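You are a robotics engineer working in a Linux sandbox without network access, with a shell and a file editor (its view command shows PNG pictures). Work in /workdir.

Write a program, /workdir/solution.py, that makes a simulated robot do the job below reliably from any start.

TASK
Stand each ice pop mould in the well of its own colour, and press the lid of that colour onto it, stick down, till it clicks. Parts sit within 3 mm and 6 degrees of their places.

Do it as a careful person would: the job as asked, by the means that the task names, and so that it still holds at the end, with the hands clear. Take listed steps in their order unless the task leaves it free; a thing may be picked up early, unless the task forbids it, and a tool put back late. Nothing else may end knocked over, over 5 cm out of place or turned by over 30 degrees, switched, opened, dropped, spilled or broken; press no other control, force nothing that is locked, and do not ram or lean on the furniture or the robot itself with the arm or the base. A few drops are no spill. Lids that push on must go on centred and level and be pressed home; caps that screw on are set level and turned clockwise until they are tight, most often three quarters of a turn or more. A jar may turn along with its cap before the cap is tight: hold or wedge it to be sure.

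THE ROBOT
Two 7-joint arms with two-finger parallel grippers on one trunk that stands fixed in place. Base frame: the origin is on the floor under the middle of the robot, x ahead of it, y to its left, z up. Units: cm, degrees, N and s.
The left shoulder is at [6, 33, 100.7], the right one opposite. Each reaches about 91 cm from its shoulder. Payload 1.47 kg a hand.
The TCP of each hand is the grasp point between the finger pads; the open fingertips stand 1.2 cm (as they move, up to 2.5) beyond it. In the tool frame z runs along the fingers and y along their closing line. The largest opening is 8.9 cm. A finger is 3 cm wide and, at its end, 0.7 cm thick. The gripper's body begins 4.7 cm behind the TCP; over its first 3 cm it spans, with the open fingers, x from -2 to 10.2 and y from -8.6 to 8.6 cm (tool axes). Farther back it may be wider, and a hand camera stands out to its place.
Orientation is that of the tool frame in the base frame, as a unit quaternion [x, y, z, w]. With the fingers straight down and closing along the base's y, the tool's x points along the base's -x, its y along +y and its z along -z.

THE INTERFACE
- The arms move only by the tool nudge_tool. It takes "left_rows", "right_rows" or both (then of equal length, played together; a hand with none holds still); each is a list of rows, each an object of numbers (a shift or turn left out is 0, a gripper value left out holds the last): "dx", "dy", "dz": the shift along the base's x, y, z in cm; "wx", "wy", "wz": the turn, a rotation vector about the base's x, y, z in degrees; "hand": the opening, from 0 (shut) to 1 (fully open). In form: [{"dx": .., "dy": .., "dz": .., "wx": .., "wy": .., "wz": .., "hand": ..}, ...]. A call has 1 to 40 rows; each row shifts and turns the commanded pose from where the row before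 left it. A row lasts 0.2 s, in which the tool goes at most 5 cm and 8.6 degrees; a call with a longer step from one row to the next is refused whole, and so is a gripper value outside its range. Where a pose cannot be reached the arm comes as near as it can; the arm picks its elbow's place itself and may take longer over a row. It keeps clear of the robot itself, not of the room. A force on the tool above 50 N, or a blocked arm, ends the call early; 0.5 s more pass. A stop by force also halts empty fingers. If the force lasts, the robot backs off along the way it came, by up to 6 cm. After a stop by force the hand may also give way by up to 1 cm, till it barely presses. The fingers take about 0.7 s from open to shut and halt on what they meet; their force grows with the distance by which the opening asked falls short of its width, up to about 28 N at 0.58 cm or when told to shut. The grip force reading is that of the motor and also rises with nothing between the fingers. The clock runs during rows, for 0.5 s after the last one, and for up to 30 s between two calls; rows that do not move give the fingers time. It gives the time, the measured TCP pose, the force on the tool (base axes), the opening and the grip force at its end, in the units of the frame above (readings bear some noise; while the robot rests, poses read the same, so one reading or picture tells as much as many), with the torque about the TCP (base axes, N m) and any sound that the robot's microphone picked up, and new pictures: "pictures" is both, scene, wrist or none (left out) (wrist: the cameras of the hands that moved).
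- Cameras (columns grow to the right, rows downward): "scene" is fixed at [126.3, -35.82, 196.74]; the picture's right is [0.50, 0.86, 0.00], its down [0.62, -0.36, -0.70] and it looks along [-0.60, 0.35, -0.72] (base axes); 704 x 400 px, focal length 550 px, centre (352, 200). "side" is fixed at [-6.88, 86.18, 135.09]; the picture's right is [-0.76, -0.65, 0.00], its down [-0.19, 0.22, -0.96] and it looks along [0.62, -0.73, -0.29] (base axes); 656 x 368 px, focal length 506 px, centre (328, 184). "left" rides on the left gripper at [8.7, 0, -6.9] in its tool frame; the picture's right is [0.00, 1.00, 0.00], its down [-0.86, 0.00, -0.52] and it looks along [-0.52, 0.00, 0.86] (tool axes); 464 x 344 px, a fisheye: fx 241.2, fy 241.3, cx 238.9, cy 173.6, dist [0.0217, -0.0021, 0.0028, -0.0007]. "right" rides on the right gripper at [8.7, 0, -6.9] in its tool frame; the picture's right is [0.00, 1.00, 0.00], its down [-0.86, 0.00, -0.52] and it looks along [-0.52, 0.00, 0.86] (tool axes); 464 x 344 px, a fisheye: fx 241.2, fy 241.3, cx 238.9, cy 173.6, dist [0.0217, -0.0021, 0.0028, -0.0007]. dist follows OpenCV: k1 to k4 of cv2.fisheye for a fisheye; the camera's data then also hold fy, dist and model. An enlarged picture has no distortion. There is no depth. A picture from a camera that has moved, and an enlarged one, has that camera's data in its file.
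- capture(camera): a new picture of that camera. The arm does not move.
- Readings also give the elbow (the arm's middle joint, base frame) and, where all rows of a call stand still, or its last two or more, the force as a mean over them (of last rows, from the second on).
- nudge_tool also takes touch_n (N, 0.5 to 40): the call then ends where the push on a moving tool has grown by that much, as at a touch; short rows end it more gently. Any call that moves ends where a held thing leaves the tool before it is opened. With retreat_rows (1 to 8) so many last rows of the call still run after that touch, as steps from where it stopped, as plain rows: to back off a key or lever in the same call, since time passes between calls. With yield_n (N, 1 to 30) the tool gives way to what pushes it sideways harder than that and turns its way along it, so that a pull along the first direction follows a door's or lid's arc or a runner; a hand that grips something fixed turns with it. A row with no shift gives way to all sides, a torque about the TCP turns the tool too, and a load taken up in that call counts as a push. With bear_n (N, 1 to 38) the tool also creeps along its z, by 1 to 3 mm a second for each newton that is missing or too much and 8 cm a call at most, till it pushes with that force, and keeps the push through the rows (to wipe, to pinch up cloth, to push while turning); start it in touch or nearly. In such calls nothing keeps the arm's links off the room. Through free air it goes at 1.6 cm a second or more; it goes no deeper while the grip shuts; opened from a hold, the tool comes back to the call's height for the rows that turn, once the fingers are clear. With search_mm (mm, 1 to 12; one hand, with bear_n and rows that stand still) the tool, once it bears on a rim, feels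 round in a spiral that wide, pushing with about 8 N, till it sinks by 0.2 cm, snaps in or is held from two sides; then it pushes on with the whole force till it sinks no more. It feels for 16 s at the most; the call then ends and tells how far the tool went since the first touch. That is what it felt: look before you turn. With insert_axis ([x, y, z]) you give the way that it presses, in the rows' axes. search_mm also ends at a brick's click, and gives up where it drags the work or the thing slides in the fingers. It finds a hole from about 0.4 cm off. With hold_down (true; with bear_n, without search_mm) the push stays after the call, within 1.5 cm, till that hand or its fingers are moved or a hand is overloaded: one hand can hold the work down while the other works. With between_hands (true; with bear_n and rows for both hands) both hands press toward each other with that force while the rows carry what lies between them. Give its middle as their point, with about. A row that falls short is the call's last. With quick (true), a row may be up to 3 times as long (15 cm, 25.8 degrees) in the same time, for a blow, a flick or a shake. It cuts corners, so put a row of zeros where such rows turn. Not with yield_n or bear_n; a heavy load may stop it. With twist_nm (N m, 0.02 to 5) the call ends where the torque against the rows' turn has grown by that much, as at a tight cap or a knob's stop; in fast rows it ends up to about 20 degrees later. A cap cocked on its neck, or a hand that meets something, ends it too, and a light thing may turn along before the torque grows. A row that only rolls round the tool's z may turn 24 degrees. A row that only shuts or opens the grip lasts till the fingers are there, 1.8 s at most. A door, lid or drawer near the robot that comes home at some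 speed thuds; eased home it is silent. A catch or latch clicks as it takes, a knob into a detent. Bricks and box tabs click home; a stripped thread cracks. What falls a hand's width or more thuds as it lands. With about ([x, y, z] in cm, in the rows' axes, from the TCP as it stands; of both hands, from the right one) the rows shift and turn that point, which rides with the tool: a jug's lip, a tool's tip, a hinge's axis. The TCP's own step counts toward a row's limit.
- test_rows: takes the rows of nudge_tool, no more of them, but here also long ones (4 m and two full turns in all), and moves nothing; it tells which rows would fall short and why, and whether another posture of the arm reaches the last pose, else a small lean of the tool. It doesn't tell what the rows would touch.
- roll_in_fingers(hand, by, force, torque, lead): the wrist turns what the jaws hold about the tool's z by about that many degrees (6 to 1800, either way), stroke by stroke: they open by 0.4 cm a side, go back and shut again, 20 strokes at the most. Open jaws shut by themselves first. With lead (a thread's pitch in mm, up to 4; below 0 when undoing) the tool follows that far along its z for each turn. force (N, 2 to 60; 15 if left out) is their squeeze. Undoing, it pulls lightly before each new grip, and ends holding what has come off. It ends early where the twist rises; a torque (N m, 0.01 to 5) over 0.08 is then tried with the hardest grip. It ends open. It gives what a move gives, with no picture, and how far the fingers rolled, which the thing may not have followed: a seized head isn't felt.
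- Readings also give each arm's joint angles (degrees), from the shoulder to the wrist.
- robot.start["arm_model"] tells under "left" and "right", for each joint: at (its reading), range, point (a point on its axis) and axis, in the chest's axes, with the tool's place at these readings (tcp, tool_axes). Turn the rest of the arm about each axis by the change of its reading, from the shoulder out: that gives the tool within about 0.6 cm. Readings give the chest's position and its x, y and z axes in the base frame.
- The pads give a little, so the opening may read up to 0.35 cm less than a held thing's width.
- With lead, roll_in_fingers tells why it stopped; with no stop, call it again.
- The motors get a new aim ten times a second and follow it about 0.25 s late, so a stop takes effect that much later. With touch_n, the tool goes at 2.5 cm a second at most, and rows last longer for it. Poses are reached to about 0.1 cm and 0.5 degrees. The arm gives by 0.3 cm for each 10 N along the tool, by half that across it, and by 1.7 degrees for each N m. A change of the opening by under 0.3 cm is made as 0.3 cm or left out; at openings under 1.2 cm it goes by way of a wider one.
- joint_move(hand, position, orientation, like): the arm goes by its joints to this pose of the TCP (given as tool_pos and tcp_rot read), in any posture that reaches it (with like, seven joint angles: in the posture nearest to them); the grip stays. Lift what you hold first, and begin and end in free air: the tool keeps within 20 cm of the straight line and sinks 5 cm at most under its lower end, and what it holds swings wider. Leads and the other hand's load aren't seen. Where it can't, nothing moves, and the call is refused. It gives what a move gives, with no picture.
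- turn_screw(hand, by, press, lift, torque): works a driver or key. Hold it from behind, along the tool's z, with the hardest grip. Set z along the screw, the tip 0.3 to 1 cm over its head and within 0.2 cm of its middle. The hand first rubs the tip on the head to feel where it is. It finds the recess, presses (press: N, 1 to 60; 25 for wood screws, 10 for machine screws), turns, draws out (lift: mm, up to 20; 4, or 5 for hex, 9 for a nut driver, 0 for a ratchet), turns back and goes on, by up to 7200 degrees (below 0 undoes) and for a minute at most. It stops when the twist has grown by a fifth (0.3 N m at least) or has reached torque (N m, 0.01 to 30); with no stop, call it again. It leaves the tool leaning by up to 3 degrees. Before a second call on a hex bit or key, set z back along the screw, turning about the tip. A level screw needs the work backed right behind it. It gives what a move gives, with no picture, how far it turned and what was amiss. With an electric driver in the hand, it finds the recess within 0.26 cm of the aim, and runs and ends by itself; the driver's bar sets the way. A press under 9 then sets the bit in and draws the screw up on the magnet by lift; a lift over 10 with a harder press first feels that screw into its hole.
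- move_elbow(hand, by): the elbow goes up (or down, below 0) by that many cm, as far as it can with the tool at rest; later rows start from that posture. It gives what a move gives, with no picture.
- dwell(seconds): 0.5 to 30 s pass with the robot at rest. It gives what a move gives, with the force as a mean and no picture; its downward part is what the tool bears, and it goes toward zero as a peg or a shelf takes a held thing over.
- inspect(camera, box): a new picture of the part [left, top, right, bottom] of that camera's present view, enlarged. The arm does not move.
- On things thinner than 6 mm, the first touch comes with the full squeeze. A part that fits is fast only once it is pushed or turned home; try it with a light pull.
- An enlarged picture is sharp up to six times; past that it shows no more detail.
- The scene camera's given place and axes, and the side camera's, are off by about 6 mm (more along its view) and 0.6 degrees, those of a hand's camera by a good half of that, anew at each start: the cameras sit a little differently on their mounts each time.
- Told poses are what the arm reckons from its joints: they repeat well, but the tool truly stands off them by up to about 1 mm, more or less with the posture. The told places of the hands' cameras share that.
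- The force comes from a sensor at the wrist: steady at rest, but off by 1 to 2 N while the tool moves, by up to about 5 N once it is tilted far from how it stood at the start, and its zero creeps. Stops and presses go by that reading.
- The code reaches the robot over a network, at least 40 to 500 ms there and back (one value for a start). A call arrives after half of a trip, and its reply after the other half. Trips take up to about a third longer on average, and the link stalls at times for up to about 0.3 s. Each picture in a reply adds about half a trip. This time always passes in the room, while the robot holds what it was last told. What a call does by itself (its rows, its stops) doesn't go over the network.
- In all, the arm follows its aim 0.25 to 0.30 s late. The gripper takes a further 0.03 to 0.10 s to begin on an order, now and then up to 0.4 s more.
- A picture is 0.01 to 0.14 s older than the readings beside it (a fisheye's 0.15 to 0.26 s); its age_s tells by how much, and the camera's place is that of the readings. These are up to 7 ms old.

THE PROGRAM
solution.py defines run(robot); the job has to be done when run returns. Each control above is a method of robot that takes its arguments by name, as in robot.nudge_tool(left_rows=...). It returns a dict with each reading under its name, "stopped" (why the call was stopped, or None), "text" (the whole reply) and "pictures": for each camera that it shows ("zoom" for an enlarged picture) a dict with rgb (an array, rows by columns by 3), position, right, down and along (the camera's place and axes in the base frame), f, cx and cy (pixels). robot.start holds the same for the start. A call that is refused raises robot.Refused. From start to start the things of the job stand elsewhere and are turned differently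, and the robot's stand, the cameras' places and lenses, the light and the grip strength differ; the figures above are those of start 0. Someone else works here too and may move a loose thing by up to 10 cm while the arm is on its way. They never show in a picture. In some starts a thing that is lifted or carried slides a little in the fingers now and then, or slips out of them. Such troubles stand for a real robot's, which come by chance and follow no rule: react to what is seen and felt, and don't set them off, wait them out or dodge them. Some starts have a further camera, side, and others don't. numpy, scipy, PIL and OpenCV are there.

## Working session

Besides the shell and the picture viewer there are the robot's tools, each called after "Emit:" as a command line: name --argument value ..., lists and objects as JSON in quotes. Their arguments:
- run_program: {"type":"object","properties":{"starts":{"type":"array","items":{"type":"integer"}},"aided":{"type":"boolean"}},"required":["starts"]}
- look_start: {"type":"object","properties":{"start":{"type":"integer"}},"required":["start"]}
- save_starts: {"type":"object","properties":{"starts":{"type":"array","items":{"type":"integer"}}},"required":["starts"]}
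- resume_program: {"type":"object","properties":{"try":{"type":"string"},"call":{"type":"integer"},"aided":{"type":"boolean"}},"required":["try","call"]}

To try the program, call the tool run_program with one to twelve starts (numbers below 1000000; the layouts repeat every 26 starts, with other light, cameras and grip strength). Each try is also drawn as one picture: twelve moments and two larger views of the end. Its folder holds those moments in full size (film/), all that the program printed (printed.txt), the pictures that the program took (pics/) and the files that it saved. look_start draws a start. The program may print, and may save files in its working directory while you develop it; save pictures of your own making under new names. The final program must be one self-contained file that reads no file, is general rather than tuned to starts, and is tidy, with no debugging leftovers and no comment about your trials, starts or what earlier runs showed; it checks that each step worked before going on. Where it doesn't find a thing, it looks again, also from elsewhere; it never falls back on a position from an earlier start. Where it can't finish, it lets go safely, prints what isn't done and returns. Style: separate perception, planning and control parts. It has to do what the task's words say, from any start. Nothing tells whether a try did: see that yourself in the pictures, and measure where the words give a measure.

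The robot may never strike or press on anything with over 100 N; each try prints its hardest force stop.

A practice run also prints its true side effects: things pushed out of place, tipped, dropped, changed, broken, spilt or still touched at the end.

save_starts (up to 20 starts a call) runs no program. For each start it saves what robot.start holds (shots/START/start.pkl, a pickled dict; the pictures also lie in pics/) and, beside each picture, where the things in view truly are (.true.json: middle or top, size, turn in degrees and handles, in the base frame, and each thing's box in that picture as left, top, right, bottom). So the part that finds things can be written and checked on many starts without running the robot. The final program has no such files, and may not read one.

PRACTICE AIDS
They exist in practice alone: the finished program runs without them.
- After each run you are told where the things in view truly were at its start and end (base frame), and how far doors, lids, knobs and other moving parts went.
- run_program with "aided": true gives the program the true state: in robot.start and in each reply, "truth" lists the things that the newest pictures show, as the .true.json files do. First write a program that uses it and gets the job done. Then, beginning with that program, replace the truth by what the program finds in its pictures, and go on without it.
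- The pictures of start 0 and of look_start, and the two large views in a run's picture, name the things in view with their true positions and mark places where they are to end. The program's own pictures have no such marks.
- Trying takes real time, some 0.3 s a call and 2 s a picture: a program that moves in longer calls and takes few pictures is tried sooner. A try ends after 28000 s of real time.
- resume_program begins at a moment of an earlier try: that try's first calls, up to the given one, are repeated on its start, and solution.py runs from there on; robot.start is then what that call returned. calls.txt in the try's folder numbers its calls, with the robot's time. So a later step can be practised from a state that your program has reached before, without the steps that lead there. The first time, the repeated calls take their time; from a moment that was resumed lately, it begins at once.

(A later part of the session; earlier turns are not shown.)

```bash
cd /workdir; cat src/a_geometry.py src/b_views.py src/c_fit.py
```

```text
"""Stand five ice pop moulds in their wells and press their lids on.

The lids stand on their handles, so each is taken by its stick with one hand and
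passed to the other, which holds the handle and brings it stick down.

Units are cm, degrees and N. Poses are 4 x 4 matrices in the robot's base frame.
"""
import contextlib
import itertools
import re
import time
from collections import Counter, namedtuple

import cv2
import numpy as np
from scipy.spatial.transform import Rotation


# =============================================================================
# Geometry
# =============================================================================

def shift(x=0.0, y=0.0, z=0.0):
    pose = np.eye(4)
    pose[:3, 3] = x, y, z
    return pose


def turn(x=0.0, y=0.0, z=0.0):
    """Pose turned by a rotation vector."""
    pose = np.eye(4)
    pose[:3, :3] = cv2.Rodrigues(np.radians([x, y, z]))[0]
    return pose


def nudged(pose, step):
    """The pose shifted by step[:3] and turned by step[3:], in its own axes."""
    return pose @ shift(*step[:3]) @ turn(*step[3:])


def inverse(pose):
    result = np.eye(4)
    result[:3, :3] = pose[:3, :3].T
    result[:3, 3] = -pose[:3, :3].T @ pose[:3, 3]
    return result


def apply(pose, points):
    return np.asarray(points, float) @ pose[:3, :3].T + pose[:3, 3]


def step_between(start, end):
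    """Shift and rotation vector from one pose to another, in the base's axes."""
    rotation = Rotation.from_matrix(end[:3, :3] @ start[:3, :3].T)
    return np.r_[end[:3, 3] - start[:3, 3], rotation.as_rotvec(degrees=True)]


def stepped(pose, step):
    """The pose shifted by step[:3] and turned by step[3:], in the base's axes."""
    result = turn(*step[3:]) @ pose
    result[:3, 3] = pose[:3, 3] + step[:3]
    return result


def gap_between(start, end):
    """Distance and angle between two poses."""
    step = step_between(start, end)
    return np.linalg.norm(step[:3]), np.linalg.norm(step[3:])


def heading(pose):
    return np.degrees(np.arctan2(pose[1, 0], pose[0, 0]))


def wrapped(angle, period=360.0):
    return (angle + period / 2) % period - period / 2


def unit(vectors):
    return vectors / np.maximum(np.linalg.norm(vectors, axis=-1, keepdims=True), 1e-9)


class Solid:
    """Convex body between two rounded rectangles (half length, half width, radius, z).

    `mouth` is the outline of an opening in its upper face.
    """
    ANGLES = np.concatenate([np.linspace(0, 90, 7) + 90 * k for k in range(4)])
    COUNT = len(ANGLES)

    def __init__(self, lower, upper, mouth=None):
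        self.lower, self.upper = self.ring(*lower), self.ring(*upper)
        self.mouth = None if mouth is None else self.ring(*mouth, upper[3])
        self.corners = np.r_[self.lower, self.upper]
        self.centre = self.corners.mean(0)
        self.radius = np.linalg.norm(self.corners - self.centre, axis=1).max()
        around = np.roll(self.lower + self.upper, -1, 0) - self.lower - self.upper
        sides = unit(np.cross(around, self.upper - self.lower))
        self.normals = np.r_[sides, [[0, 0, -1], [0, 0, 1]]]
        self.offsets = np.r_[(sides * self.lower).sum(1), -lower[3], upper[3]]

    @classmethod
    def ring(cls, length, width, radius, z):
        angles = np.radians(cls.ANGLES)
        x = np.repeat([1, -1, -1, 1], cls.COUNT // 4) * (length - radius)
        y = np.repeat([1, 1, -1, -1], cls.COUNT // 4) * (width - radius)
        return np.c_[x + radius * np.cos(angles), y + radius * np.sin(angles), np.full(cls.COUNT, z)]

    def hides(self, points, eye, margin=0.0):
        """Whether the body, grown by the margin, stands between the points and the eye."""
        outside = points @ self.normals.T - self.offsets - margin
        rate = (eye - points) @ self.normals.T
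        crossing = -outside / np.where(np.abs(rate) < 1e-9, 1e-9, rate)
        enters = np.where(rate < 0, crossing, -np.inf).max(1)
        leaves = np.where(rate >= 0, crossing, np.inf).min(1)
        return np.maximum(enters, 0.002) < np.minimum(leaves, 1.0)

    def edges(self, eye):
        """Segments (start, end, kind) that show from the eye."""
        facing = self.normals @ eye > self.offsets
        sides, bottom, top = facing[:-2], facing[-2], facing[-1]
        lower_next, upper_next = np.roll(self.lower, -1, 0), np.roll(self.upper, -1, 0)
        groups = [(self.lower, lower_next, sides != bottom, OUTLINE),
                  (self.upper, upper_next, sides != top, OUTLINE),
                  (lower_next, upper_next, sides != np.roll(sides, -1), OUTLINE)]
        if self.mouth is not None and top:
            groups += [(self.upper, upper_next, sides, RIM),
                       (self.mouth, np.roll(self.mouth, -1, 0), np.ones_like(sides), MOUTH)]
        if bottom:
            groups.append((self.lower, lower_next, sides, CREASE))
        return (np.concatenate([start[shown] for start, _, shown, _ in groups]),
                np.concatenate([end[shown] for _, end, shown, _ in groups]),
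                np.concatenate([np.full(shown.sum(), kind) for _, _, shown, kind in groups]))


# Kinds of edges: against the background, outer and inner edge of a rim, between two faces.
OUTLINE, RIM, MOUTH, CREASE = range(4)


def prism(length, width, radius, bottom, top, mouth=None):
    return Solid((length, width, radius, bottom), (length, width, radius, top), mouth)


# =============================================================================
# The parts. Each has x along its length and z from its closed to its open end.
# =============================================================================

COLOURS = ("pink", "blue", "green", "yellow", "red")  # as the wells follow each other
TABLE_HEIGHT = 90.0
PLATE_HEIGHT, WELL_HEIGHT, WELL_PITCH = 1.03, 4.16, 4.4
MOULD_HEIGHT = 8.43
HANDLE_WIDTH, STICK_WIDTH, CAP_BACK, CAP_LIP, LID_HEIGHT = 2.18, 0.44, 3.17, 4.2, 9.68
LID_TOUCH, LID_HOME = 3.7, 3.52  # the mould's rim along the lid's z, loosely on and clicked home

SHAPES = {
    "well": [prism(2.49, 1.6, 1.4, PLATE_HEIGHT, WELL_HEIGHT, (2.245, 1.355, 1.16))],
    "mould": [Solid((2.0, 1.1, 0.89, 0.0), (2.295, 1.39, 1.19, MOULD_HEIGHT), (2.01, 1.11, 0.91))],
    "lid": [prism(2.645, 1.745, 1.56, CAP_BACK, CAP_LIP, (2.445, 1.55, 1.37)),
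            prism(0.69, STICK_WIDTH / 2, 0.19, LID_HOME, LID_HEIGHT),
            prism(1.6, 0.79, 0.69, 0.4, CAP_BACK),
            prism(1.895, HANDLE_WIDTH / 2, 0.98, 0.0, 0.4)],
}


class Piece:
    """A coloured part at a pose within a body; a body is a list of pieces."""

    def __init__(self, kind, colour, pose=np.eye(4)):
        self.kind, self.colour, self.pose = kind, colour, pose
        self.solids, self.part = SHAPES[kind], (kind, colour)

    def moved(self, pose):
        return Piece(self.kind, self.colour, pose @ self.pose)

    def corners(self):
        return apply(self.pose, np.concatenate([solid.corners for solid in self.solids]))

    def middle(self):
        corners = self.corners()
        return (corners.min(0) + corners.max(0)) / 2


def placed(body, pose):
    return [piece.moved(pose) for piece in body]


def solids_of(pieces):
    return [(solid, piece.pose) for piece in pieces for solid in piece.solids]


def well_pose(colour):
    """Pose of a well in the rack's frame."""
    return shift(y=(COLOURS.index(colour) - 2) * WELL_PITCH)


def resting(kind, tilt, spin=0.0):
    """Pose of a part, tipped over by the tilt, that rests on z = 0 with its middle over the origin."""
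    piece = Piece(kind, None, turn(x=tilt) @ turn(z=spin))
    return shift(*-piece.middle()[:2], -piece.corners()[:, 2].min()) @ piece.pose


WELLS = [Piece("well", colour, well_pose(colour)) for colour in COLOURS]
PLATE = prism(3.6, 11.6, 0.3, 0.0, PLATE_HEIGHT)
PARTS = list(itertools.product(("mould", "lid"), COLOURS))
# How the parts come to rest on the table; standing is the first.
RESTS = {"mould": [resting("mould", *way) for way in ((0,), (88,), (88, 90), (180,))],
         "lid": [resting("lid", *way) for way in ((0,), (78,), (105,), (77, 90), (110, 90))]}


# =============================================================================
# The hand, in the tool's frame
# =============================================================================

HANDS = ("left", "right")
FULL_OPENING = 8.9
CAMERA = shift(8.7, 0, -6.93) @ turn(y=-31.17) @ turn(z=90)
FINGER_BOXES = 4  # so many of the hand's boxes are the fingers


def finger_reach(opening):
    """How far the fingertips stand beyond the TCP."""
    return 2.45 - 0.09 * (opening / 2 - 0.7) ** 2


def hand_boxes(opening):
    """Boxes (lower corner, upper corner) that hold the hand."""
    y, tip = opening / 2, finger_reach(opening)
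    one_side = [((-1.5, y, tip - 4.45), (1.5, y + 0.7, tip)),
                ((-0.8, y, tip - 6.7), (0.8, y + 1.35, tip - 0.35)),
                ((-1.3, y + 0.3, -6.0), (1.3, y + 2.7, tip - 3.7)),
                ((-1.0, y + 2.7, -8.0), (1.0, min(y + 4.75, 8.6), tip - 4.6))]
    boxes = []
    for low, high in one_side:
        boxes += [(low, high), ((low[0], -high[1], low[2]), (high[0], -low[1], high[2]))]
    return np.array(boxes + [((-2.2, -5.1, -8.0), (2.2, 5.1, -4.7)),     # palm
                             ((-3.9, -5.1, -15.0), (3.9, 5.1, -8.0)),    # body
                             ((-6.0, -1.8, -13.0), (-3.0, 1.8, -7.5)),   # box on its back
                             ((3.5, -0.6, -12.0), (8.0, 0.6, -8.0)),     # camera stalk
                             ((7.2, -1.5, -9.7), (11.2, 1.5, -5.7)),     # camera
                             ((-5.0, -5.0, -30.0), (5.0, 5.0, -15.0))])  # wrist


def hand_screens(tool, opening):
    """The fingers, their links and the palm as (solid, pose), to tell what they hide."""
    screens = []
    for low, high in hand_boxes(opening)[:2 * FINGER_BOXES + 1]:
        (x, y, _), (length, width, _) = (low + high) / 2, (high - low) / 2
        screens.append((prism(length, width, 0.05, low[2], high[2]), tool @ shift(x, y)))
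    return screens


# =============================================================================
# Perception: pictures
# =============================================================================

WOOD, PALE, UNKNOWN = 5, 6, 7  # labels of pixels that have none of the parts' colours


def label_colours(rgb):
    """For each pixel the index of its part colour, or WOOD, PALE or UNKNOWN (dark)."""
    smooth = cv2.GaussianBlur(rgb.astype(np.float32) / 255, (0, 0), 0.7)
    hue, strength, value = cv2.split(cv2.cvtColor(smooth, cv2.COLOR_RGB2HSV))
    hue = np.where(hue > 290, hue - 360, hue)
    red = (hue > -4) & (hue < 16) & (strength > 0.55)
    tests = [(hue < 9) & (hue > -45) & (strength > 0.2) & ~red,
             (hue > 195) & (hue < 255) & (strength > 0.27),
             (hue > 66) & (hue < 160) & (strength > 0.3),
             (hue > 33) & (hue < 62) & (strength > np.clip(0.62 - (hue - 36) * 0.016, 0.42, 0.68)),
             red]
    labels = np.where((strength > 0.22) & (hue > 9) & (hue < 48), WOOD, PALE).astype(np.uint8)
    labels[value < 0.22] = UNKNOWN
    for index, test in enumerate(tests):
        labels[test & (value > 0.13)] = index
    return labels


def camera_pose(picture):
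    axes = np.array([picture["right"], picture["down"], picture["along"]], float).T
    pose = shift(*picture["position"])
    pose[:3, :3] = Rotation.from_matrix(axes).as_matrix()
    return pose


class View:
    """A picture with its camera.

    `mount` corrects the camera's told pose; `screens` are parts of the robot in its way.
    """

    def __init__(self, picture, mount=np.eye(4), screens=()):
        self.rgb = np.asarray(picture["rgb"])
        self.size = np.array(self.rgb.shape[1::-1])
        self.told = camera_pose(picture)
        self.pose = self.told @ mount
        self.focal = np.array([picture["f"], picture.get("fy", picture["f"])], float)
        self.centre = np.array([picture["cx"], picture["cy"]], float) - 0.5
        self.fisheye = picture["dist"] if picture.get("model") == "fisheye" else None
        self.labels = label_colours(self.rgb)
        self.smooth = cv2.GaussianBlur(self.rgb.astype(np.float32), (0, 0), 0.8)
        self.screens = list(screens)

    @property
    def eye(self):
        return self.pose[:3, 3]

    def project(self, points, pose=None):
        local = apply(inverse(self.pose if pose is None else pose), points)
        if self.fisheye is None:
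            flat = local[..., :2] / np.maximum(local[..., 2:], 0.1)
        else:
            radius = np.maximum(np.linalg.norm(local[..., :2], axis=-1, keepdims=True), 1e-9)
            angle = np.arctan2(radius, local[..., 2:])
            bend = 1 + sum(k * angle ** (2 * n + 2) for n, k in enumerate(self.fisheye))
            flat = local[..., :2] / radius * angle * bend
        return flat * self.focal + self.centre

    def contains(self, pixels, border=0.0):
        return ((pixels >= border) & (pixels <= self.size - 1 - border)).all(-1)

    def pixels_per_cm(self, points):
        return self.focal[0] / np.linalg.norm(points - self.eye, axis=-1)

    def outlines(self, solids):
        """The convex outline of each (solid, pose), in eighths of a pixel."""
        pixels = self.project(np.array([apply(pose, solid.corners) for solid, pose in solids]))
        return [cv2.convexHull(corners) for corners in np.round(8 * np.clip(pixels, -4000, 4000)).astype(np.int32)]

    def silhouette(self, solids, grow=0):
        """Mask of the pixels that the (solid, pose) cover."""
        mask = np.zeros(self.labels.shape, np.uint8)
        for outline in self.outlines(solids) if solids else ():
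            cv2.fillConvexPoly(mask, outline, 1, shift=3)
        return cv2.dilate(mask, np.ones((2 * grow + 1, 2 * grow + 1), np.uint8)) > 0


# =============================================================================
# Perception: finding a body by its silhouette
# =============================================================================

class Search:
    """Finds bodies in some views; the pixels of the `known` pieces count for nothing."""
    CELL = 0.5
    XS, YS, ZS = np.arange(36, 92, CELL), np.arange(-62, 56, CELL), np.arange(0.5, 13, 1.0)

    def __init__(self, views, known=()):
        self.views = views
        self.labels = [np.where(view.silhouette(view.screens), UNKNOWN, view.labels) for view in views]
        self.cells = None
        self.explain(known)

    def explain(self, pieces):
        for view, labels in zip(self.views, self.labels):
            for piece in pieces:
                grow = min(int(0.25 * view.pixels_per_cm(piece.pose[:3, 3])), 20)
                covered = view.silhouette(solids_of([piece]), grow)
                labels[covered & (labels == COLOURS.index(piece.colour))] = UNKNOWN

    @staticmethod
    def votes(piece):
        """What each label says for the piece being there."""
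        votes = np.array([-0.25] * len(COLOURS) + [-1.0, -0.05 if piece.kind == "well" else -0.8, -0.05])
        votes[COLOURS.index(piece.colour)] = 1.0
        return votes.astype(np.float32)

    def cover(self, pieces):
        """Area (cm2) that speaks for the pieces less that against them, and their seen area."""
        score = area = 0.0
        for view, labels in zip(self.views, self.labels):
            for piece in pieces:
                outlines = view.outlines(solids_of([piece]))
                corners = np.concatenate(outlines)[:, 0] // 8
                low, high = np.maximum(corners.min(0), 0), np.minimum(corners.max(0) + 2, view.size)
                if (high <= low).any():
                    continue
                mask = np.zeros((high - low)[::-1], np.uint8)
                for outline in outlines:
                    cv2.fillConvexPoly(mask, outline - 8 * low.astype(np.int32), 1, shift=3)
                counts = np.bincount(labels[low[1]:high[1], low[0]:high[0]][mask > 0], minlength=UNKNOWN + 1)
                scale = view.pixels_per_cm(piece.pose[:3, 3]) ** -2
                score += scale * counts @ self.votes(piece)
                area += scale * counts[:UNKNOWN].sum()
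        return score, area

    def polish(self, body, pose, steps):
        """Take the given steps, and ever smaller ones, while the silhouette fits better."""
        best = self.cover(placed(body, pose))[0]
        for size in (1.0, 0.5, 0.2):
            for _ in range(10):
                before = best
                for step in size * np.r_[steps, -steps]:
                    trial = nudged(pose, step)
                    score = self.cover(placed(body, trial))[0]
                    if score > best:
                        best, pose = score, trial
                if best == before:
                    break
        return pose

    def candidates(self, body, table, headings, count):
        """The best poses on a grid over the table, judged by points within the body."""
        if self.cells is None:
            grid = np.stack(np.meshgrid(table + self.ZS, self.XS, self.YS, indexing="ij"), -1)[..., [1, 2, 0]]
            pixels = [np.round(view.project(grid)) for view in self.views]
            seen = [view.contains(at) for view, at in zip(self.views, pixels)]
            self.cells = [(inside, at[inside].astype(int).T) for inside, at in zip(seen, pixels)]
        scores = np.zeros((len(headings), len(self.XS), len(self.YS)), np.float32)
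        for piece in body:
            field = np.zeros((len(self.ZS), len(self.XS), len(self.YS)), np.float32)
            for labels, (seen, (u, v)) in zip(self.labels, self.cells):
                field[seen] += self.votes(piece)[labels[v, u]]
            points = apply(piece.pose, np.concatenate(
                [solid.centre + share * (solid.corners[3::7] - solid.centre)
                 for solid in piece.solids for share in (0.4, 0.85)]))
            for score, angle in zip(scores, headings):
                for x, y, z in apply(turn(z=angle), points):
                    layer = field[int(np.clip(z, 0, len(self.ZS) - 1))]
                    score += np.roll(layer, (-round(x / self.CELL), -round(y / self.CELL)), (0, 1))
        poses = []
        for _ in range(count):
            k, i, j = np.unravel_index(scores.argmax(), scores.shape)
            if scores[k, i, j] <= 0:
                break
            poses.append(shift(self.XS[i], self.YS[j], table) @ turn(z=headings[k]))
            scores[:, max(i - 6, 0):i + 7, max(j - 6, 0):j + 7] = 0
        return poses

    def find(self, body, table, rest=np.eye(4), sweep=180):
        """Pose, score and share of agreement of the best match of the body resting as `rest`."""
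        resting, best = placed(body, rest), (None, 0.0, 0.0)
        span = max(np.linalg.norm(piece.corners()[:, :2], axis=1).max() for piece in resting)
        steps = np.diag([0.6, 0.6, 0, 0, 0, np.degrees(0.6 / span)])[[0, 1, 5]]
        for pose in self.candidates(resting, table, np.arange(0, sweep, 12.0), 3):
            pose = self.polish(resting, pose, steps[:2])
            turned = [pose @ turn(z=angle) for angle in np.arange(0, sweep, 20)]
            pose = self.polish(resting, max(turned, key=lambda trial: self.cover(placed(resting, trial))[0]), steps)
            score, area = self.cover(placed(resting, pose))
            if score > best[1]:
                best = pose @ rest, score, score / area
        return best


# =============================================================================
# Perception: measuring a pose from edges
# =============================================================================

def hidden(points, eye, solids, margin):
    """Which of the points the (solid, pose) hide from the eye."""
    result = np.zeros(len(points), bool)
    middle = points.mean(0)
    sight, spread = unit(middle - eye), np.linalg.norm(points - middle, axis=1).max()
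    for solid, pose in solids:
        if np.linalg.norm(np.cross(apply(pose, solid.centre) - eye, sight)) < spread + solid.radius + margin:
            local = inverse(pose)
            result |= solid.hides(apply(local, points), apply(local, eye), margin)
    return result


def edge_points(view, piece, scene):
    """Points on the piece's edges that the view should show, their kinds and outward normals."""
    kin = view.silhouette(solids_of([other for other in scene if other.colour == piece.colour]))
    found = []
    for solid in piece.solids:
        eye = apply(inverse(piece.pose), view.eye)
        start, end, kinds = solid.edges(eye)
        lengths = np.linalg.norm(np.cross(end - start, unit(start - eye)), axis=1)  # as they look from the eye
        marks = np.arange(0.01, lengths.sum(), 0.13 * solid.upper[:, 1].max() ** 0.6)
        index = np.searchsorted(np.cumsum(lengths), marks)
        back = (np.cumsum(lengths)[index] - marks) / lengths[index]
        local, kinds = end[index] - back[:, None] * (end - start)[index], kinds[index]
        points = apply(piece.pose, local)
        pixels = view.project(points)
        tangents = unit(view.project(apply(piece.pose, local + 0.01 * unit(end - start)[index])) - pixels)
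        normals = tangents[:, ::-1] * [1, -1]
        middles = np.where(kinds[:, None] == OUTLINE, solid.centre, solid.upper.mean(0))
        normals *= np.where(((pixels - view.project(apply(piece.pose, middles))) * normals).sum(1) < 0, -1, 1)[:, None]
        beyond = pixels + normals * np.maximum(0.12 * view.pixels_per_cm(points), 2.0)[:, None]
        others = [(other, pose) for other, pose in solids_of(scene) if not (other is solid and pose is piece.pose)]
        keep = (view.contains(pixels, 4) & view.contains(beyond)
                & ~hidden(points, view.eye, others, 0.03) & ~hidden(points, view.eye, view.screens, 0.1))
        if piece.kind == "well":
            keep &= local[:, 2] > WELL_HEIGHT - 0.8  # lower down the wall mirrors the white plate
        u, v = np.round(beyond[keep]).astype(int).T
        kinds = np.where((kinds[keep] == OUTLINE) & kin[v, u], CREASE, kinds[keep])
        found.append((points[keep], kinds, normals[keep]))
    return [np.concatenate(column) for column in zip(*found)]


def profiles(image, pixels, normals, offsets):
    """The image along each normal, averaged a little along the edge."""
    total = 0.0
    for across in (-1.5, 0.0, 1.5):
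        at = (pixels + across * normals[:, ::-1] * [1, -1])[:, None] + normals[:, None] * offsets[:, None]
        at = at.astype(np.float32)
        total = total + cv2.remap(image, at[..., 0], at[..., 1], cv2.INTER_LINEAR, borderMode=cv2.BORDER_REPLICATE)
    return total / 3


def match_edges(view, piece, scene, reach):
    """Edge points of the piece, with their normals and the pixels where the picture has them.

    Only matched points are returned; the last value is the number that were looked for.
    """
    points, kinds, normals = edge_points(view, piece, scene)
    if reach > 0.2:  # from afar only the signed edges are safe
        points, normals, kinds = (column[kinds != CREASE] for column in (points, normals, kinds))
    if not len(points):
        return points, normals, normals, 0
    pixels, scale = view.project(points), view.pixels_per_cm(points.mean(0))
    span, lag = max(int(reach * scale), 2), int(np.clip(0.08 * scale, 2, 5))
    offsets = np.arange(-span - lag - 3, span + lag + 4.0)
    member = (view.labels == COLOURS.index(piece.colour)).astype(np.float32)
    colours = profiles(view.smooth, pixels, normals, offsets)
    inside = profiles(member, pixels, normals, offsets)
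    light = np.log(colours.max(2) + 20)

    def falls(values):
        sums = np.cumsum(values, 1)
        middle = np.arange(lag + 3, len(offsets) - lag - 3)
        return (sums[:, middle - 1] - sums[:, middle - lag - 1] - sums[:, middle + lag] + sums[:, middle]) / lag

    glow = falls(inside * np.clip(colours.max(2) / 110, 0, 1))
    shade = falls(light) * inside[:, lag + 3:-lag - 3]
    strength = np.choose(kinds[:, None], [glow, 2 * shade + glow, -2 * shade - glow, 1.5 * np.abs(shade)])
    near = offsets[lag + 3:-lag - 3]
    best = (strength * np.exp(-0.5 * (near / span) ** 2)).argmax(1)
    rows = np.arange(len(points))
    matched = strength[rows, best] > 0.2

    best = best + lag + 3
    contrast = unit(colours[rows, best + lag] - colours[rows, best - lag])
    window = best[:, None] + np.arange(-3, 4)
    slope = ((colours[rows[:, None], window + 1] - colours[rows[:, None], window - 1]) * contrast[:, None]).sum(2)
    weight = np.maximum(slope - 0.5 * slope.max(1, keepdims=True), 0) + 1e-9
    offset = (weight * offsets[window]).sum(1) / weight.sum(1)
    targets = pixels + normals * offset[:, None]
    return points[matched], normals[matched], targets[matched], len(points)


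def fit_edges(views, body, others, poses_of, spread, reaches):
    """Find the parameters at which the body's edges lie on those of the pictures.

    `poses_of(parameters)` gives the body's pose and each camera's; `spread` is how far each
    parameter is expected to lie from zero. Returns the parameters and, for each view, the
    share of the edges that fit and their number.
    """
    spread = np.asarray(spread, float)
    values = np.zeros(len(spread))
    for reach in reaches:
        pose, cameras = poses_of(values)
        pieces, matches = placed(body, pose), []
        for view, camera in zip(views, cameras):
            view.pose = camera
            found = [match_edges(view, piece, pieces + list(others), reach) for piece in pieces]
            points, normals, targets = (np.concatenate([entry[k] for entry in found]) for k in range(3))
            matches.append((apply(inverse(pose), points), normals / view.pixels_per_cm(points)[:, None],
                            targets, sum(entry[3] for entry in found)))

        def misses(trial):
            body_pose, camera_poses = poses_of(trial)
            return [((view.project(apply(body_pose, points), camera) - targets) * normals).sum(1)
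                    for view, camera, (points, normals, targets, _) in zip(views, camera_poses, matches)]

        for tolerance in (reach, reach / 2.5, reach / 5):
            miss = np.concatenate(misses(values))
            jacobian = np.array([np.concatenate(misses(values + step)) - miss for step in np.diag(spread * 1e-3)]) * 1e3
            weights = 1 / (1 + (miss / tolerance) ** 2) ** 2 / max(0.06, reach / 3) ** 2
            normal = (jacobian * weights) @ jacobian.T + np.eye(len(values))
            values = values - spread * np.linalg.solve(normal, (jacobian * weights) @ miss + values / spread)
    counts = [np.exp(-0.5 * (miss / 0.04) ** 2).sum() for miss in misses(values)]
    return values, [(count / max(match[3], 1), count) for count, match in zip(counts, matches)]


REACHES = (0.6, 0.5, 0.35, 0.25, 0.18, 0.14, 0.12, 0.1)


def measure(views, body, pose, spread, others=(), reaches=REACHES):
    """The body's pose near the given one, and the share of its edges that fit (0 if few show)."""
    cameras = [view.pose for view in views]
    values, fits = fit_edges(views, body, others, lambda step: (nudged(pose, step), cameras), spread, reaches)
    return nudged(pose, values), max(share if count >= 25 else 0.0 for share, count in fits)


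def calibrate(views, rack, others):
    """A hand camera's mount and the rack's pose, from views of the rack from several sides."""
    def poses_of(values):
        return nudged(rack, values[:6]), [nudged(view.told, values[6:]) for view in views]

    spread = [1.0, 1.0, 0.3, 0.1, 0.1, 4.0] + [0.35] * 3 + [0.4] * 3
    values, fits = fit_edges(views, WELLS, others, poses_of, spread, (0.9, 0.7) + REACHES)
    return nudged(np.eye(4), values[6:]), nudged(rack, values[:6]), min(share for share, _ in fits)
```

```bash
cd /workdir; cat src/d_scene.py src/e_arm.py src/f_room.py
```

```text
# =============================================================================
# Perception: where everything is
# =============================================================================

FOUND = 0.35                 # the least share of a silhouette that has to fit
MEASURED, SURE = 0.4, 0.7    # the least share of edges that has to fit, and one that leaves no doubt
RACK_SPREAD = [0.4, 0.4, 0.03, 0.02, 0.02, 1.0]
LOAD_SPREAD = [0.5, 0.1, 0.5, 1.5, 8, 2.5]  # a held part moves mostly in the plane of the pads


def refine(view, body, pose, spread, others):
    """Measure a body that may be well off the given pose, if need be starting from all sides of it."""
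    first = measure([view], body, pose, spread, others)
    if first[1] > SURE:
        return first
    steps = np.diag(spread)[np.array(spread) > [0.3] * 3 + [3] * 3]
    best = max((measure([view], body, nudged(pose, step), spread, others) for step in np.r_[steps, -steps]),
               key=lambda fit: fit[1])
    if max(best[1], first[1]) < MEASURED:
        return measure([view], body, Search([view], others).polish(body, pose, steps / 2), spread, others)
    return measure([view], body, best[0], spread, others) if best[1] > first[1] + 0.04 else first


class Scene:
    """What is known of the table: the rack, the parts in place in it and the loose parts."""

    def __init__(self):
        self.rack = None
        self.seated = set()
        self.loose = {}
        self.zone = None  # outline of the area where the job's things stood, free of other things

    @property
    def table(self):
        return TABLE_HEIGHT if self.rack is None else self.rack[2, 3]

    @staticmethod
    def in_rack(part):
        """The part at its place, in the rack's frame."""
        kind, colour = part
        pose = well_pose(colour) @ shift(z=PLATE_HEIGHT)
        return Piece(kind, colour, pose if kind == "mould" else pose @ shift(z=MOULD_HEIGHT + LID_HOME) @ turn(x=180))

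    def seat(self, part):
        return self.in_rack(part).moved(self.rack)

    def rack_body(self):
        return WELLS + [self.in_rack(part) for part in PARTS if part in self.seated]

    def rack_corners(self):
        return np.concatenate([well.corners() for well in placed(WELLS, self.rack)])

    def pieces(self, but=()):
        known = [] if self.rack is None else placed(self.rack_body(), self.rack)
        return [piece for piece in known + list(self.loose.values()) if piece.part not in but]

    def find_rack(self, views):
        """Look for the rack all over the table; returns whether it was found."""
        search, body = Search(views), self.rack_body()
        pose, score, share = search.find(body, self.table, sweep=360)
        if share < FOUND / 3:  # from above, the wells show mostly their white floors
            return False
        if self.rack is None:
            self.rack = pose
        else:
            start = self.rack if search.cover(placed(body, self.rack))[0] > 0.8 * score else pose
            self.rack = measure(views, body, start, RACK_SPREAD, self.loose.values())[0]
        return True

    def forget(self, part):
        self.seated.discard(part)
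        self.loose.pop(part, None)

    def find_parts(self, views, wanted):
        """Look for the wanted parts: where they were, else everywhere. Returns those that aren't found."""
        known = self.pieces()
        for piece in known[len(WELLS):]:
            score, area = Search(views, [other for other in known if other is not piece]).cover([piece])
            if area > 6 and score < area * (0.0 if piece.part in self.seated else 0.6):
                self.forget(piece.part)
        search = Search(views, self.pieces())
        return [part for part in wanted
                if part not in self.seated and part not in self.loose and not self.find_part(search, part)]

    def find_part(self, search, part):
        """Look for a part at its place and all over the table; returns whether it was found."""
        kind, colour = part
        seat, best, best_score = self.seat(part), None, 0.0
        score, area = search.cover([seat])
        if area > 6 and score > FOUND * area and (kind == "mould" or ("mould", colour) in self.seated):
            best, best_score = seat, score
        for index, rest in enumerate(RESTS[kind]):
            pose, score, share = search.find([Piece(*part)], self.table, rest, 360 if index else 180)
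            if score > best_score and share > FOUND:
                best, best_score = Piece(*part, pose), score
                if share > 0.75:
                    break
        if best is None:
            return False
        if best is seat and kind == "mould":
            self.seated.add(part)
        else:
            self.loose[part] = best  # a lid counts as loose till it is heard to click
        search.explain([best])
        return True

    def mark_zone(self):
        corners = np.concatenate([piece.corners() for piece in self.pieces()])
        self.zone = cv2.convexHull(corners[:, :2].astype(np.float32))

    def gone(self, view):
        """The loose parts in whose place the view shows bare table."""
        covered, result = view.silhouette(view.screens, 2), []
        for part, piece in self.loose.items():
            if view.contains(view.project(piece.corners())).all():
                labels = view.labels[view.silhouette(solids_of([piece])) & ~covered]
                if (len(labels) > 60 and (labels == WOOD).mean() > 0.6
                        and (labels == COLOURS.index(piece.colour)).mean() < 0.12):
                    result.append(part)
        return result

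    def measure_loose(self, view, part):
        """Correct a loose part's pose; returns whether it was seen."""
        piece = self.loose[part]
        frame = shift(*piece.middle())
        standing = piece.pose[2, 2] > 0.99
        spread = [1.0, 1.0, 0.1, 0.3, 0.3, 15] if standing else [1.0, 1.0, 0.25, 8, 8, 15]
        body = [piece.moved(inverse(frame))]
        frame, share = refine(view, body, frame, spread, self.pieces(but=[part]))
        if share > MEASURED:
            self.loose[part] = body[0].moved(frame)
        return share > MEASURED

    def measure_rack(self, view, others):
        """Correct the rack's pose; returns whether it was seen."""
        others = others + [piece for piece in self.pieces() if piece.kind != "well"]
        pose, share = refine(view, WELLS, self.rack, RACK_SPREAD, others)
        if share > MEASURED:
            self.rack = pose
        return share > MEASURED

    def measure_seated(self, view, part, others):
        """The pose of a part that is in its place, or None."""
        piece = self.seat(part)
        frame = self.seat(("mould", piece.colour)).pose @ shift(z=MOULD_HEIGHT)
        body = [piece.moved(inverse(frame))]
        frame, share = refine(view, body, frame, [0.4, 0.4, 0.08, 1.0, 1.0, 3], others + self.pieces(but=[part]))
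        return frame @ body[0].pose if share > MEASURED else None


def measure_load(view, tool, load, others):
    """The piece in the fingers, in the tool's frame, or None if it isn't seen there."""
    pose, share = refine(view, [load], tool, LOAD_SPREAD, others)
    return load.moved(inverse(tool) @ pose) if share > MEASURED else None


def find_load(view, tool, load, others):
    """Roughly where a piece is that has swung or slid far in the fingers, in the tool's frame."""
    search = Search([view], others)
    pose = max((tool @ turn(y=angle) for angle in range(-120, 121, 10)),
               key=lambda trial: search.cover([load.moved(trial)])[0])
    return load.moved(inverse(tool) @ search.polish([load], pose, np.diag(LOAD_SPREAD)[[0, 2, 4]]))


# =============================================================================
# Planning: the arms' kinematics
# =============================================================================

class Arm:
    """Kinematics of one arm, for many postures at a time."""
    STIFFNESS = np.array([1500, 1500, 1000, 1000, 1000, 800, 800])  # of the joints, N m a radian
    TOOL_GIVE = np.diag([0.015, 0.015, 0.03])                       # cm for each N, in the tool's axes

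    def __init__(self, start, side):
        model = start["arm_model"][side]
        chest = shift(*start["chest position"])
        chest[:3, :3] = np.array(start["chest axes"]).T
        self.rest, self.limits = np.array(model["at"]), np.array(model["range"])
        self.points, self.axes = apply(chest, model["point"]), unit(np.array(model["axis"]) @ chest[:3, :3].T)
        self.tool = shift(*apply(chest, model["tcp"]))
        self.tool[:3, :3] = Rotation.from_matrix(chest[:3, :3] @ np.array(model["tool_axes"]).T).as_matrix()
        self.shoulder = self.points[0]
        posture = np.array([-22.0, -12, 0, 88, 0, 100, 0])
        self.parked = self.forward(posture)[0][0], posture

    def may_reach(self, pose):
        return np.linalg.norm(pose[:3, 3] - 25 * pose[:3, 2] - self.shoulder) < 74

    def forward(self, joints):
        """Tool poses of the postures, and a point on each joint's axis and its direction."""
        joints = np.atleast_2d(joints)
        poses, points, axes = np.tile(np.eye(4), (len(joints), 1, 1)), [], []
        for point, axis, angles in zip(self.points, self.axes, np.radians(joints - self.rest).T):
            points.append(poses[:, :3, :3] @ point + poses[:, :3, 3])
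            axes.append(poses[:, :3, :3] @ axis)
            cross, angles = np.cross(np.eye(3), axis), angles[:, None, None]
            link = np.tile(np.eye(4), (len(joints), 1, 1))
            link[:, :3, :3] += np.sin(angles) * cross + (1 - np.cos(angles)) * (cross @ cross)
            link[:, :3, 3] = point - link[:, :3, :3] @ point
            poses = poses @ link
        return poses @ self.tool, np.stack(points, 1), np.stack(axes, 1)

    def give(self, joints):
        """The step (cm, degrees) by which the tool gives way, as a matrix on the force."""
        (tool,), (points,), (axes,) = self.forward(joints)
        levers = np.cross(axes, tool[:3, 3] - points)
        bends = levers / 100 / self.STIFFNESS[:, None]
        return np.r_[levers.T @ bends + tool[:3, :3] @ self.TOOL_GIVE @ tool[:3, :3].T, np.degrees(axes.T @ bends)]

    def sweep(self, start, end):
        """Tool poses on the joints' way from one posture to another."""
        count = int(np.abs((end - start) * [1, 1, 1, 1, 0.5, 0.5, 0.2]).max() / 1.5) + 2
        return self.forward(np.linspace(start, end, count))[0]

    def solve(self, poses):
        """Postures with the elbow straight up that reach the poses, and their strain."""
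        poses = np.reshape(poses, (-1, 4, 4))
        wrist = poses[:, :3, 3] - 25 * poses[:, :3, 2] - self.shoulder
        joints = np.tile([0.0, 15, 0, 80, 0, 80, 0], (len(poses), 1))
        joints[:, 0] = np.degrees(np.arctan2(wrist[:, 1], wrist[:, 0])) * np.sign(self.axes[0, 2])
        for _ in range(28):
            tools, points, axes = self.forward(joints)
            twist = Rotation.from_matrix(poses[:, :3, :3] @ tools[:, :3, :3].transpose(0, 2, 1)).as_rotvec()
            roll = (twist * axes[:, 6]).sum(1)
            error = np.c_[(poses[:, :3, 3] - tools[:, :3, 3]) / 30, twist]
            jacobian = np.concatenate([np.cross(axes, tools[:, None, :3, 3] - points) / 30, axes], 2)
            jacobian[:, 2] = 0
            normal = jacobian.transpose(0, 2, 1) @ jacobian + 1e-3 * np.eye(6)
            step = (jacobian @ np.linalg.solve(normal, error[..., None]))[..., 0]
            step *= np.minimum(1, 0.35 / np.maximum(np.abs(step[:, :6]).max(1, keepdims=True), 1e-9))
            step[np.abs(roll) > 0.8] = np.eye(7)[6] * roll[np.abs(roll) > 0.8, None]
            joints += np.degrees(step)
            joints[:, 3] = np.clip(joints[:, 3], 30, 175)
            if ((np.abs(step).max(1) < 1e-4) | (joints[:, 3] == 30)).all():
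                break
        joints[:, 6] = wrapped(joints[:, 6])
        return joints, np.where(np.linalg.norm(error, axis=1) < 2e-3, self.strain(joints), np.inf)

    def strain(self, joints):
        """0 for an easy posture; more near a limit, the other shoulder, a stretched elbow or a straight wrist."""
        to_limit = np.minimum(joints - self.limits[:, 0], self.limits[:, 1] - joints).min(1)
        slack = np.stack([(to_limit - 10) / 30, (joints[:, 3] - 42) / 25, (joints[:, 5] - 15) / 25,
                          (135 - np.abs(joints[:, 4])) / 30, (joints[:, 1] + 50) / 30, (68 - joints[:, 0]) / 15])
        return np.where(slack.min(0) < 0, np.inf, (np.maximum(1 - slack, 0) ** 2).sum(0))


# =============================================================================
# Planning: keeping clear
# =============================================================================

def surface_points(solids, spacing=0.5):
    """Points spread over the solids' surfaces."""
    points = []
    for solid in solids:
        lower, upper = (np.r_[ring, ring[:1]] for ring in (solid.lower, solid.upper))
        around = np.r_[0, np.cumsum(np.linalg.norm(np.diff(upper, axis=0), axis=1))]
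        marks = np.arange(0, around[-1], spacing)
        lower, upper = (np.stack([np.interp(marks, around, axis) for axis in ring.T], 1) for ring in (lower, upper))
        shares = np.linspace(0, 1, int((upper[0, 2] - lower[0, 2]) / spacing) + 2)
        points += [lower + share * (upper - lower) for share in shares]
        points += [(ring + ring.mean(0)) / 2 for ring in (lower, upper)]
    return np.concatenate(points)


SURFACES = {kind: surface_points(solids) for kind, solids in SHAPES.items()}
BOUNDS = {kind: np.array([(solid.corners.min(0), solid.corners.max(0)) for solid in solids])
          for kind, solids in SHAPES.items()}
PLATE_SURFACE = surface_points([PLATE])
BOX_CORNERS = np.array(list(itertools.product((0, 1), repeat=3)))


def corners_of(boxes):
    return boxes[:, BOX_CORNERS, [0, 1, 2]].reshape(-1, 3)


def hand_points(tool, opening):
    """Points spread over a hand's surface."""
    points = []
    for low, high in hand_boxes(opening):
        grid = np.stack(np.meshgrid(*[np.linspace(a, b, int((b - a) / 1.2) + 2) for a, b in zip(low, high)]), -1)
        points.append(grid[((grid == low) | (grid == high)).any(-1)])
    return apply(tool, np.concatenate(points))


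def distance_to_points(boxes, pose, points, limit=3.0):
    """Least distance of the posed boxes from the points (below zero: they overlap), up to the limit."""
    local = (points - pose[:3, 3]) @ pose[:3, :3]
    local = local[((local > boxes[:, 0].min(0) - limit) & (local < boxes[:, 1].max(0) + limit)).all(1), None]
    return np.maximum(boxes[:, 0] - local, local - boxes[:, 1]).max(2).min(initial=limit)


class Obstacles:
    """The table, the known parts and the unknown things that stand beyond them."""
    CLUTTER_HEIGHT = 11.5

    def __init__(self, scene, but=(), extra=np.zeros((0, 3))):
        self.table = scene.table
        self.far_edge = 0.0 if scene.zone is None else scene.zone[:, 0, 0].max() + 2.0
        points = [apply(piece.pose, SURFACES[piece.kind]) for piece in scene.pieces(but)]
        if scene.rack is not None and ("rack", None) not in but:
            points.append(apply(scene.rack, PLATE_SURFACE))
        self.points = np.concatenate(points + [extra])

    def ceiling(self, pose):
        """The height above which nothing stands near the pose."""
        near = np.linalg.norm(self.points[:, :2] - pose[:2, 3], axis=1) < 14
        return self.points[near & (self.points[:, 2] < self.table + 15), 2].max(initial=self.table + 10)

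    def hand_clearance(self, tools, opening):
        boxes = hand_boxes(opening)
        lowest = (np.array(tools)[:, 2] @ np.c_[corners_of(boxes), np.ones(8 * len(boxes))].T).min()
        return min([lowest - self.table] + [distance_to_points(boxes, tool, self.points) for tool in tools])

    def load_clearance(self, tools, load):
        return min(distance_to_points(BOUNDS[load.kind], tool @ load.pose, self.points) for tool in tools)

    def intrusion(self, tools, opening, load=None):
        """How far the hand or its load reaches in among the unknown things."""
        corners = corners_of(hand_boxes(opening))
        corners = corners if load is None else np.r_[corners, load.corners()]
        points = np.concatenate([apply(tool, corners) for tool in tools])
        return max(np.minimum(points[:, 0] - self.far_edge, 2 * (self.table + self.CLUTTER_HEIGHT - points[:, 2])).max(), 0)

    def passage(self, tools, opening, load=None):
        """Least clearance of a hand and its load that pass through free air."""
        clearance = self.hand_clearance(tools, opening)
        if load is not None:
            lowest = min(load.moved(tool).corners()[:, 2].min() for tool in tools)
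            clearance = min(clearance, self.load_clearance(tools, load), lowest - self.table)
        return clearance
```

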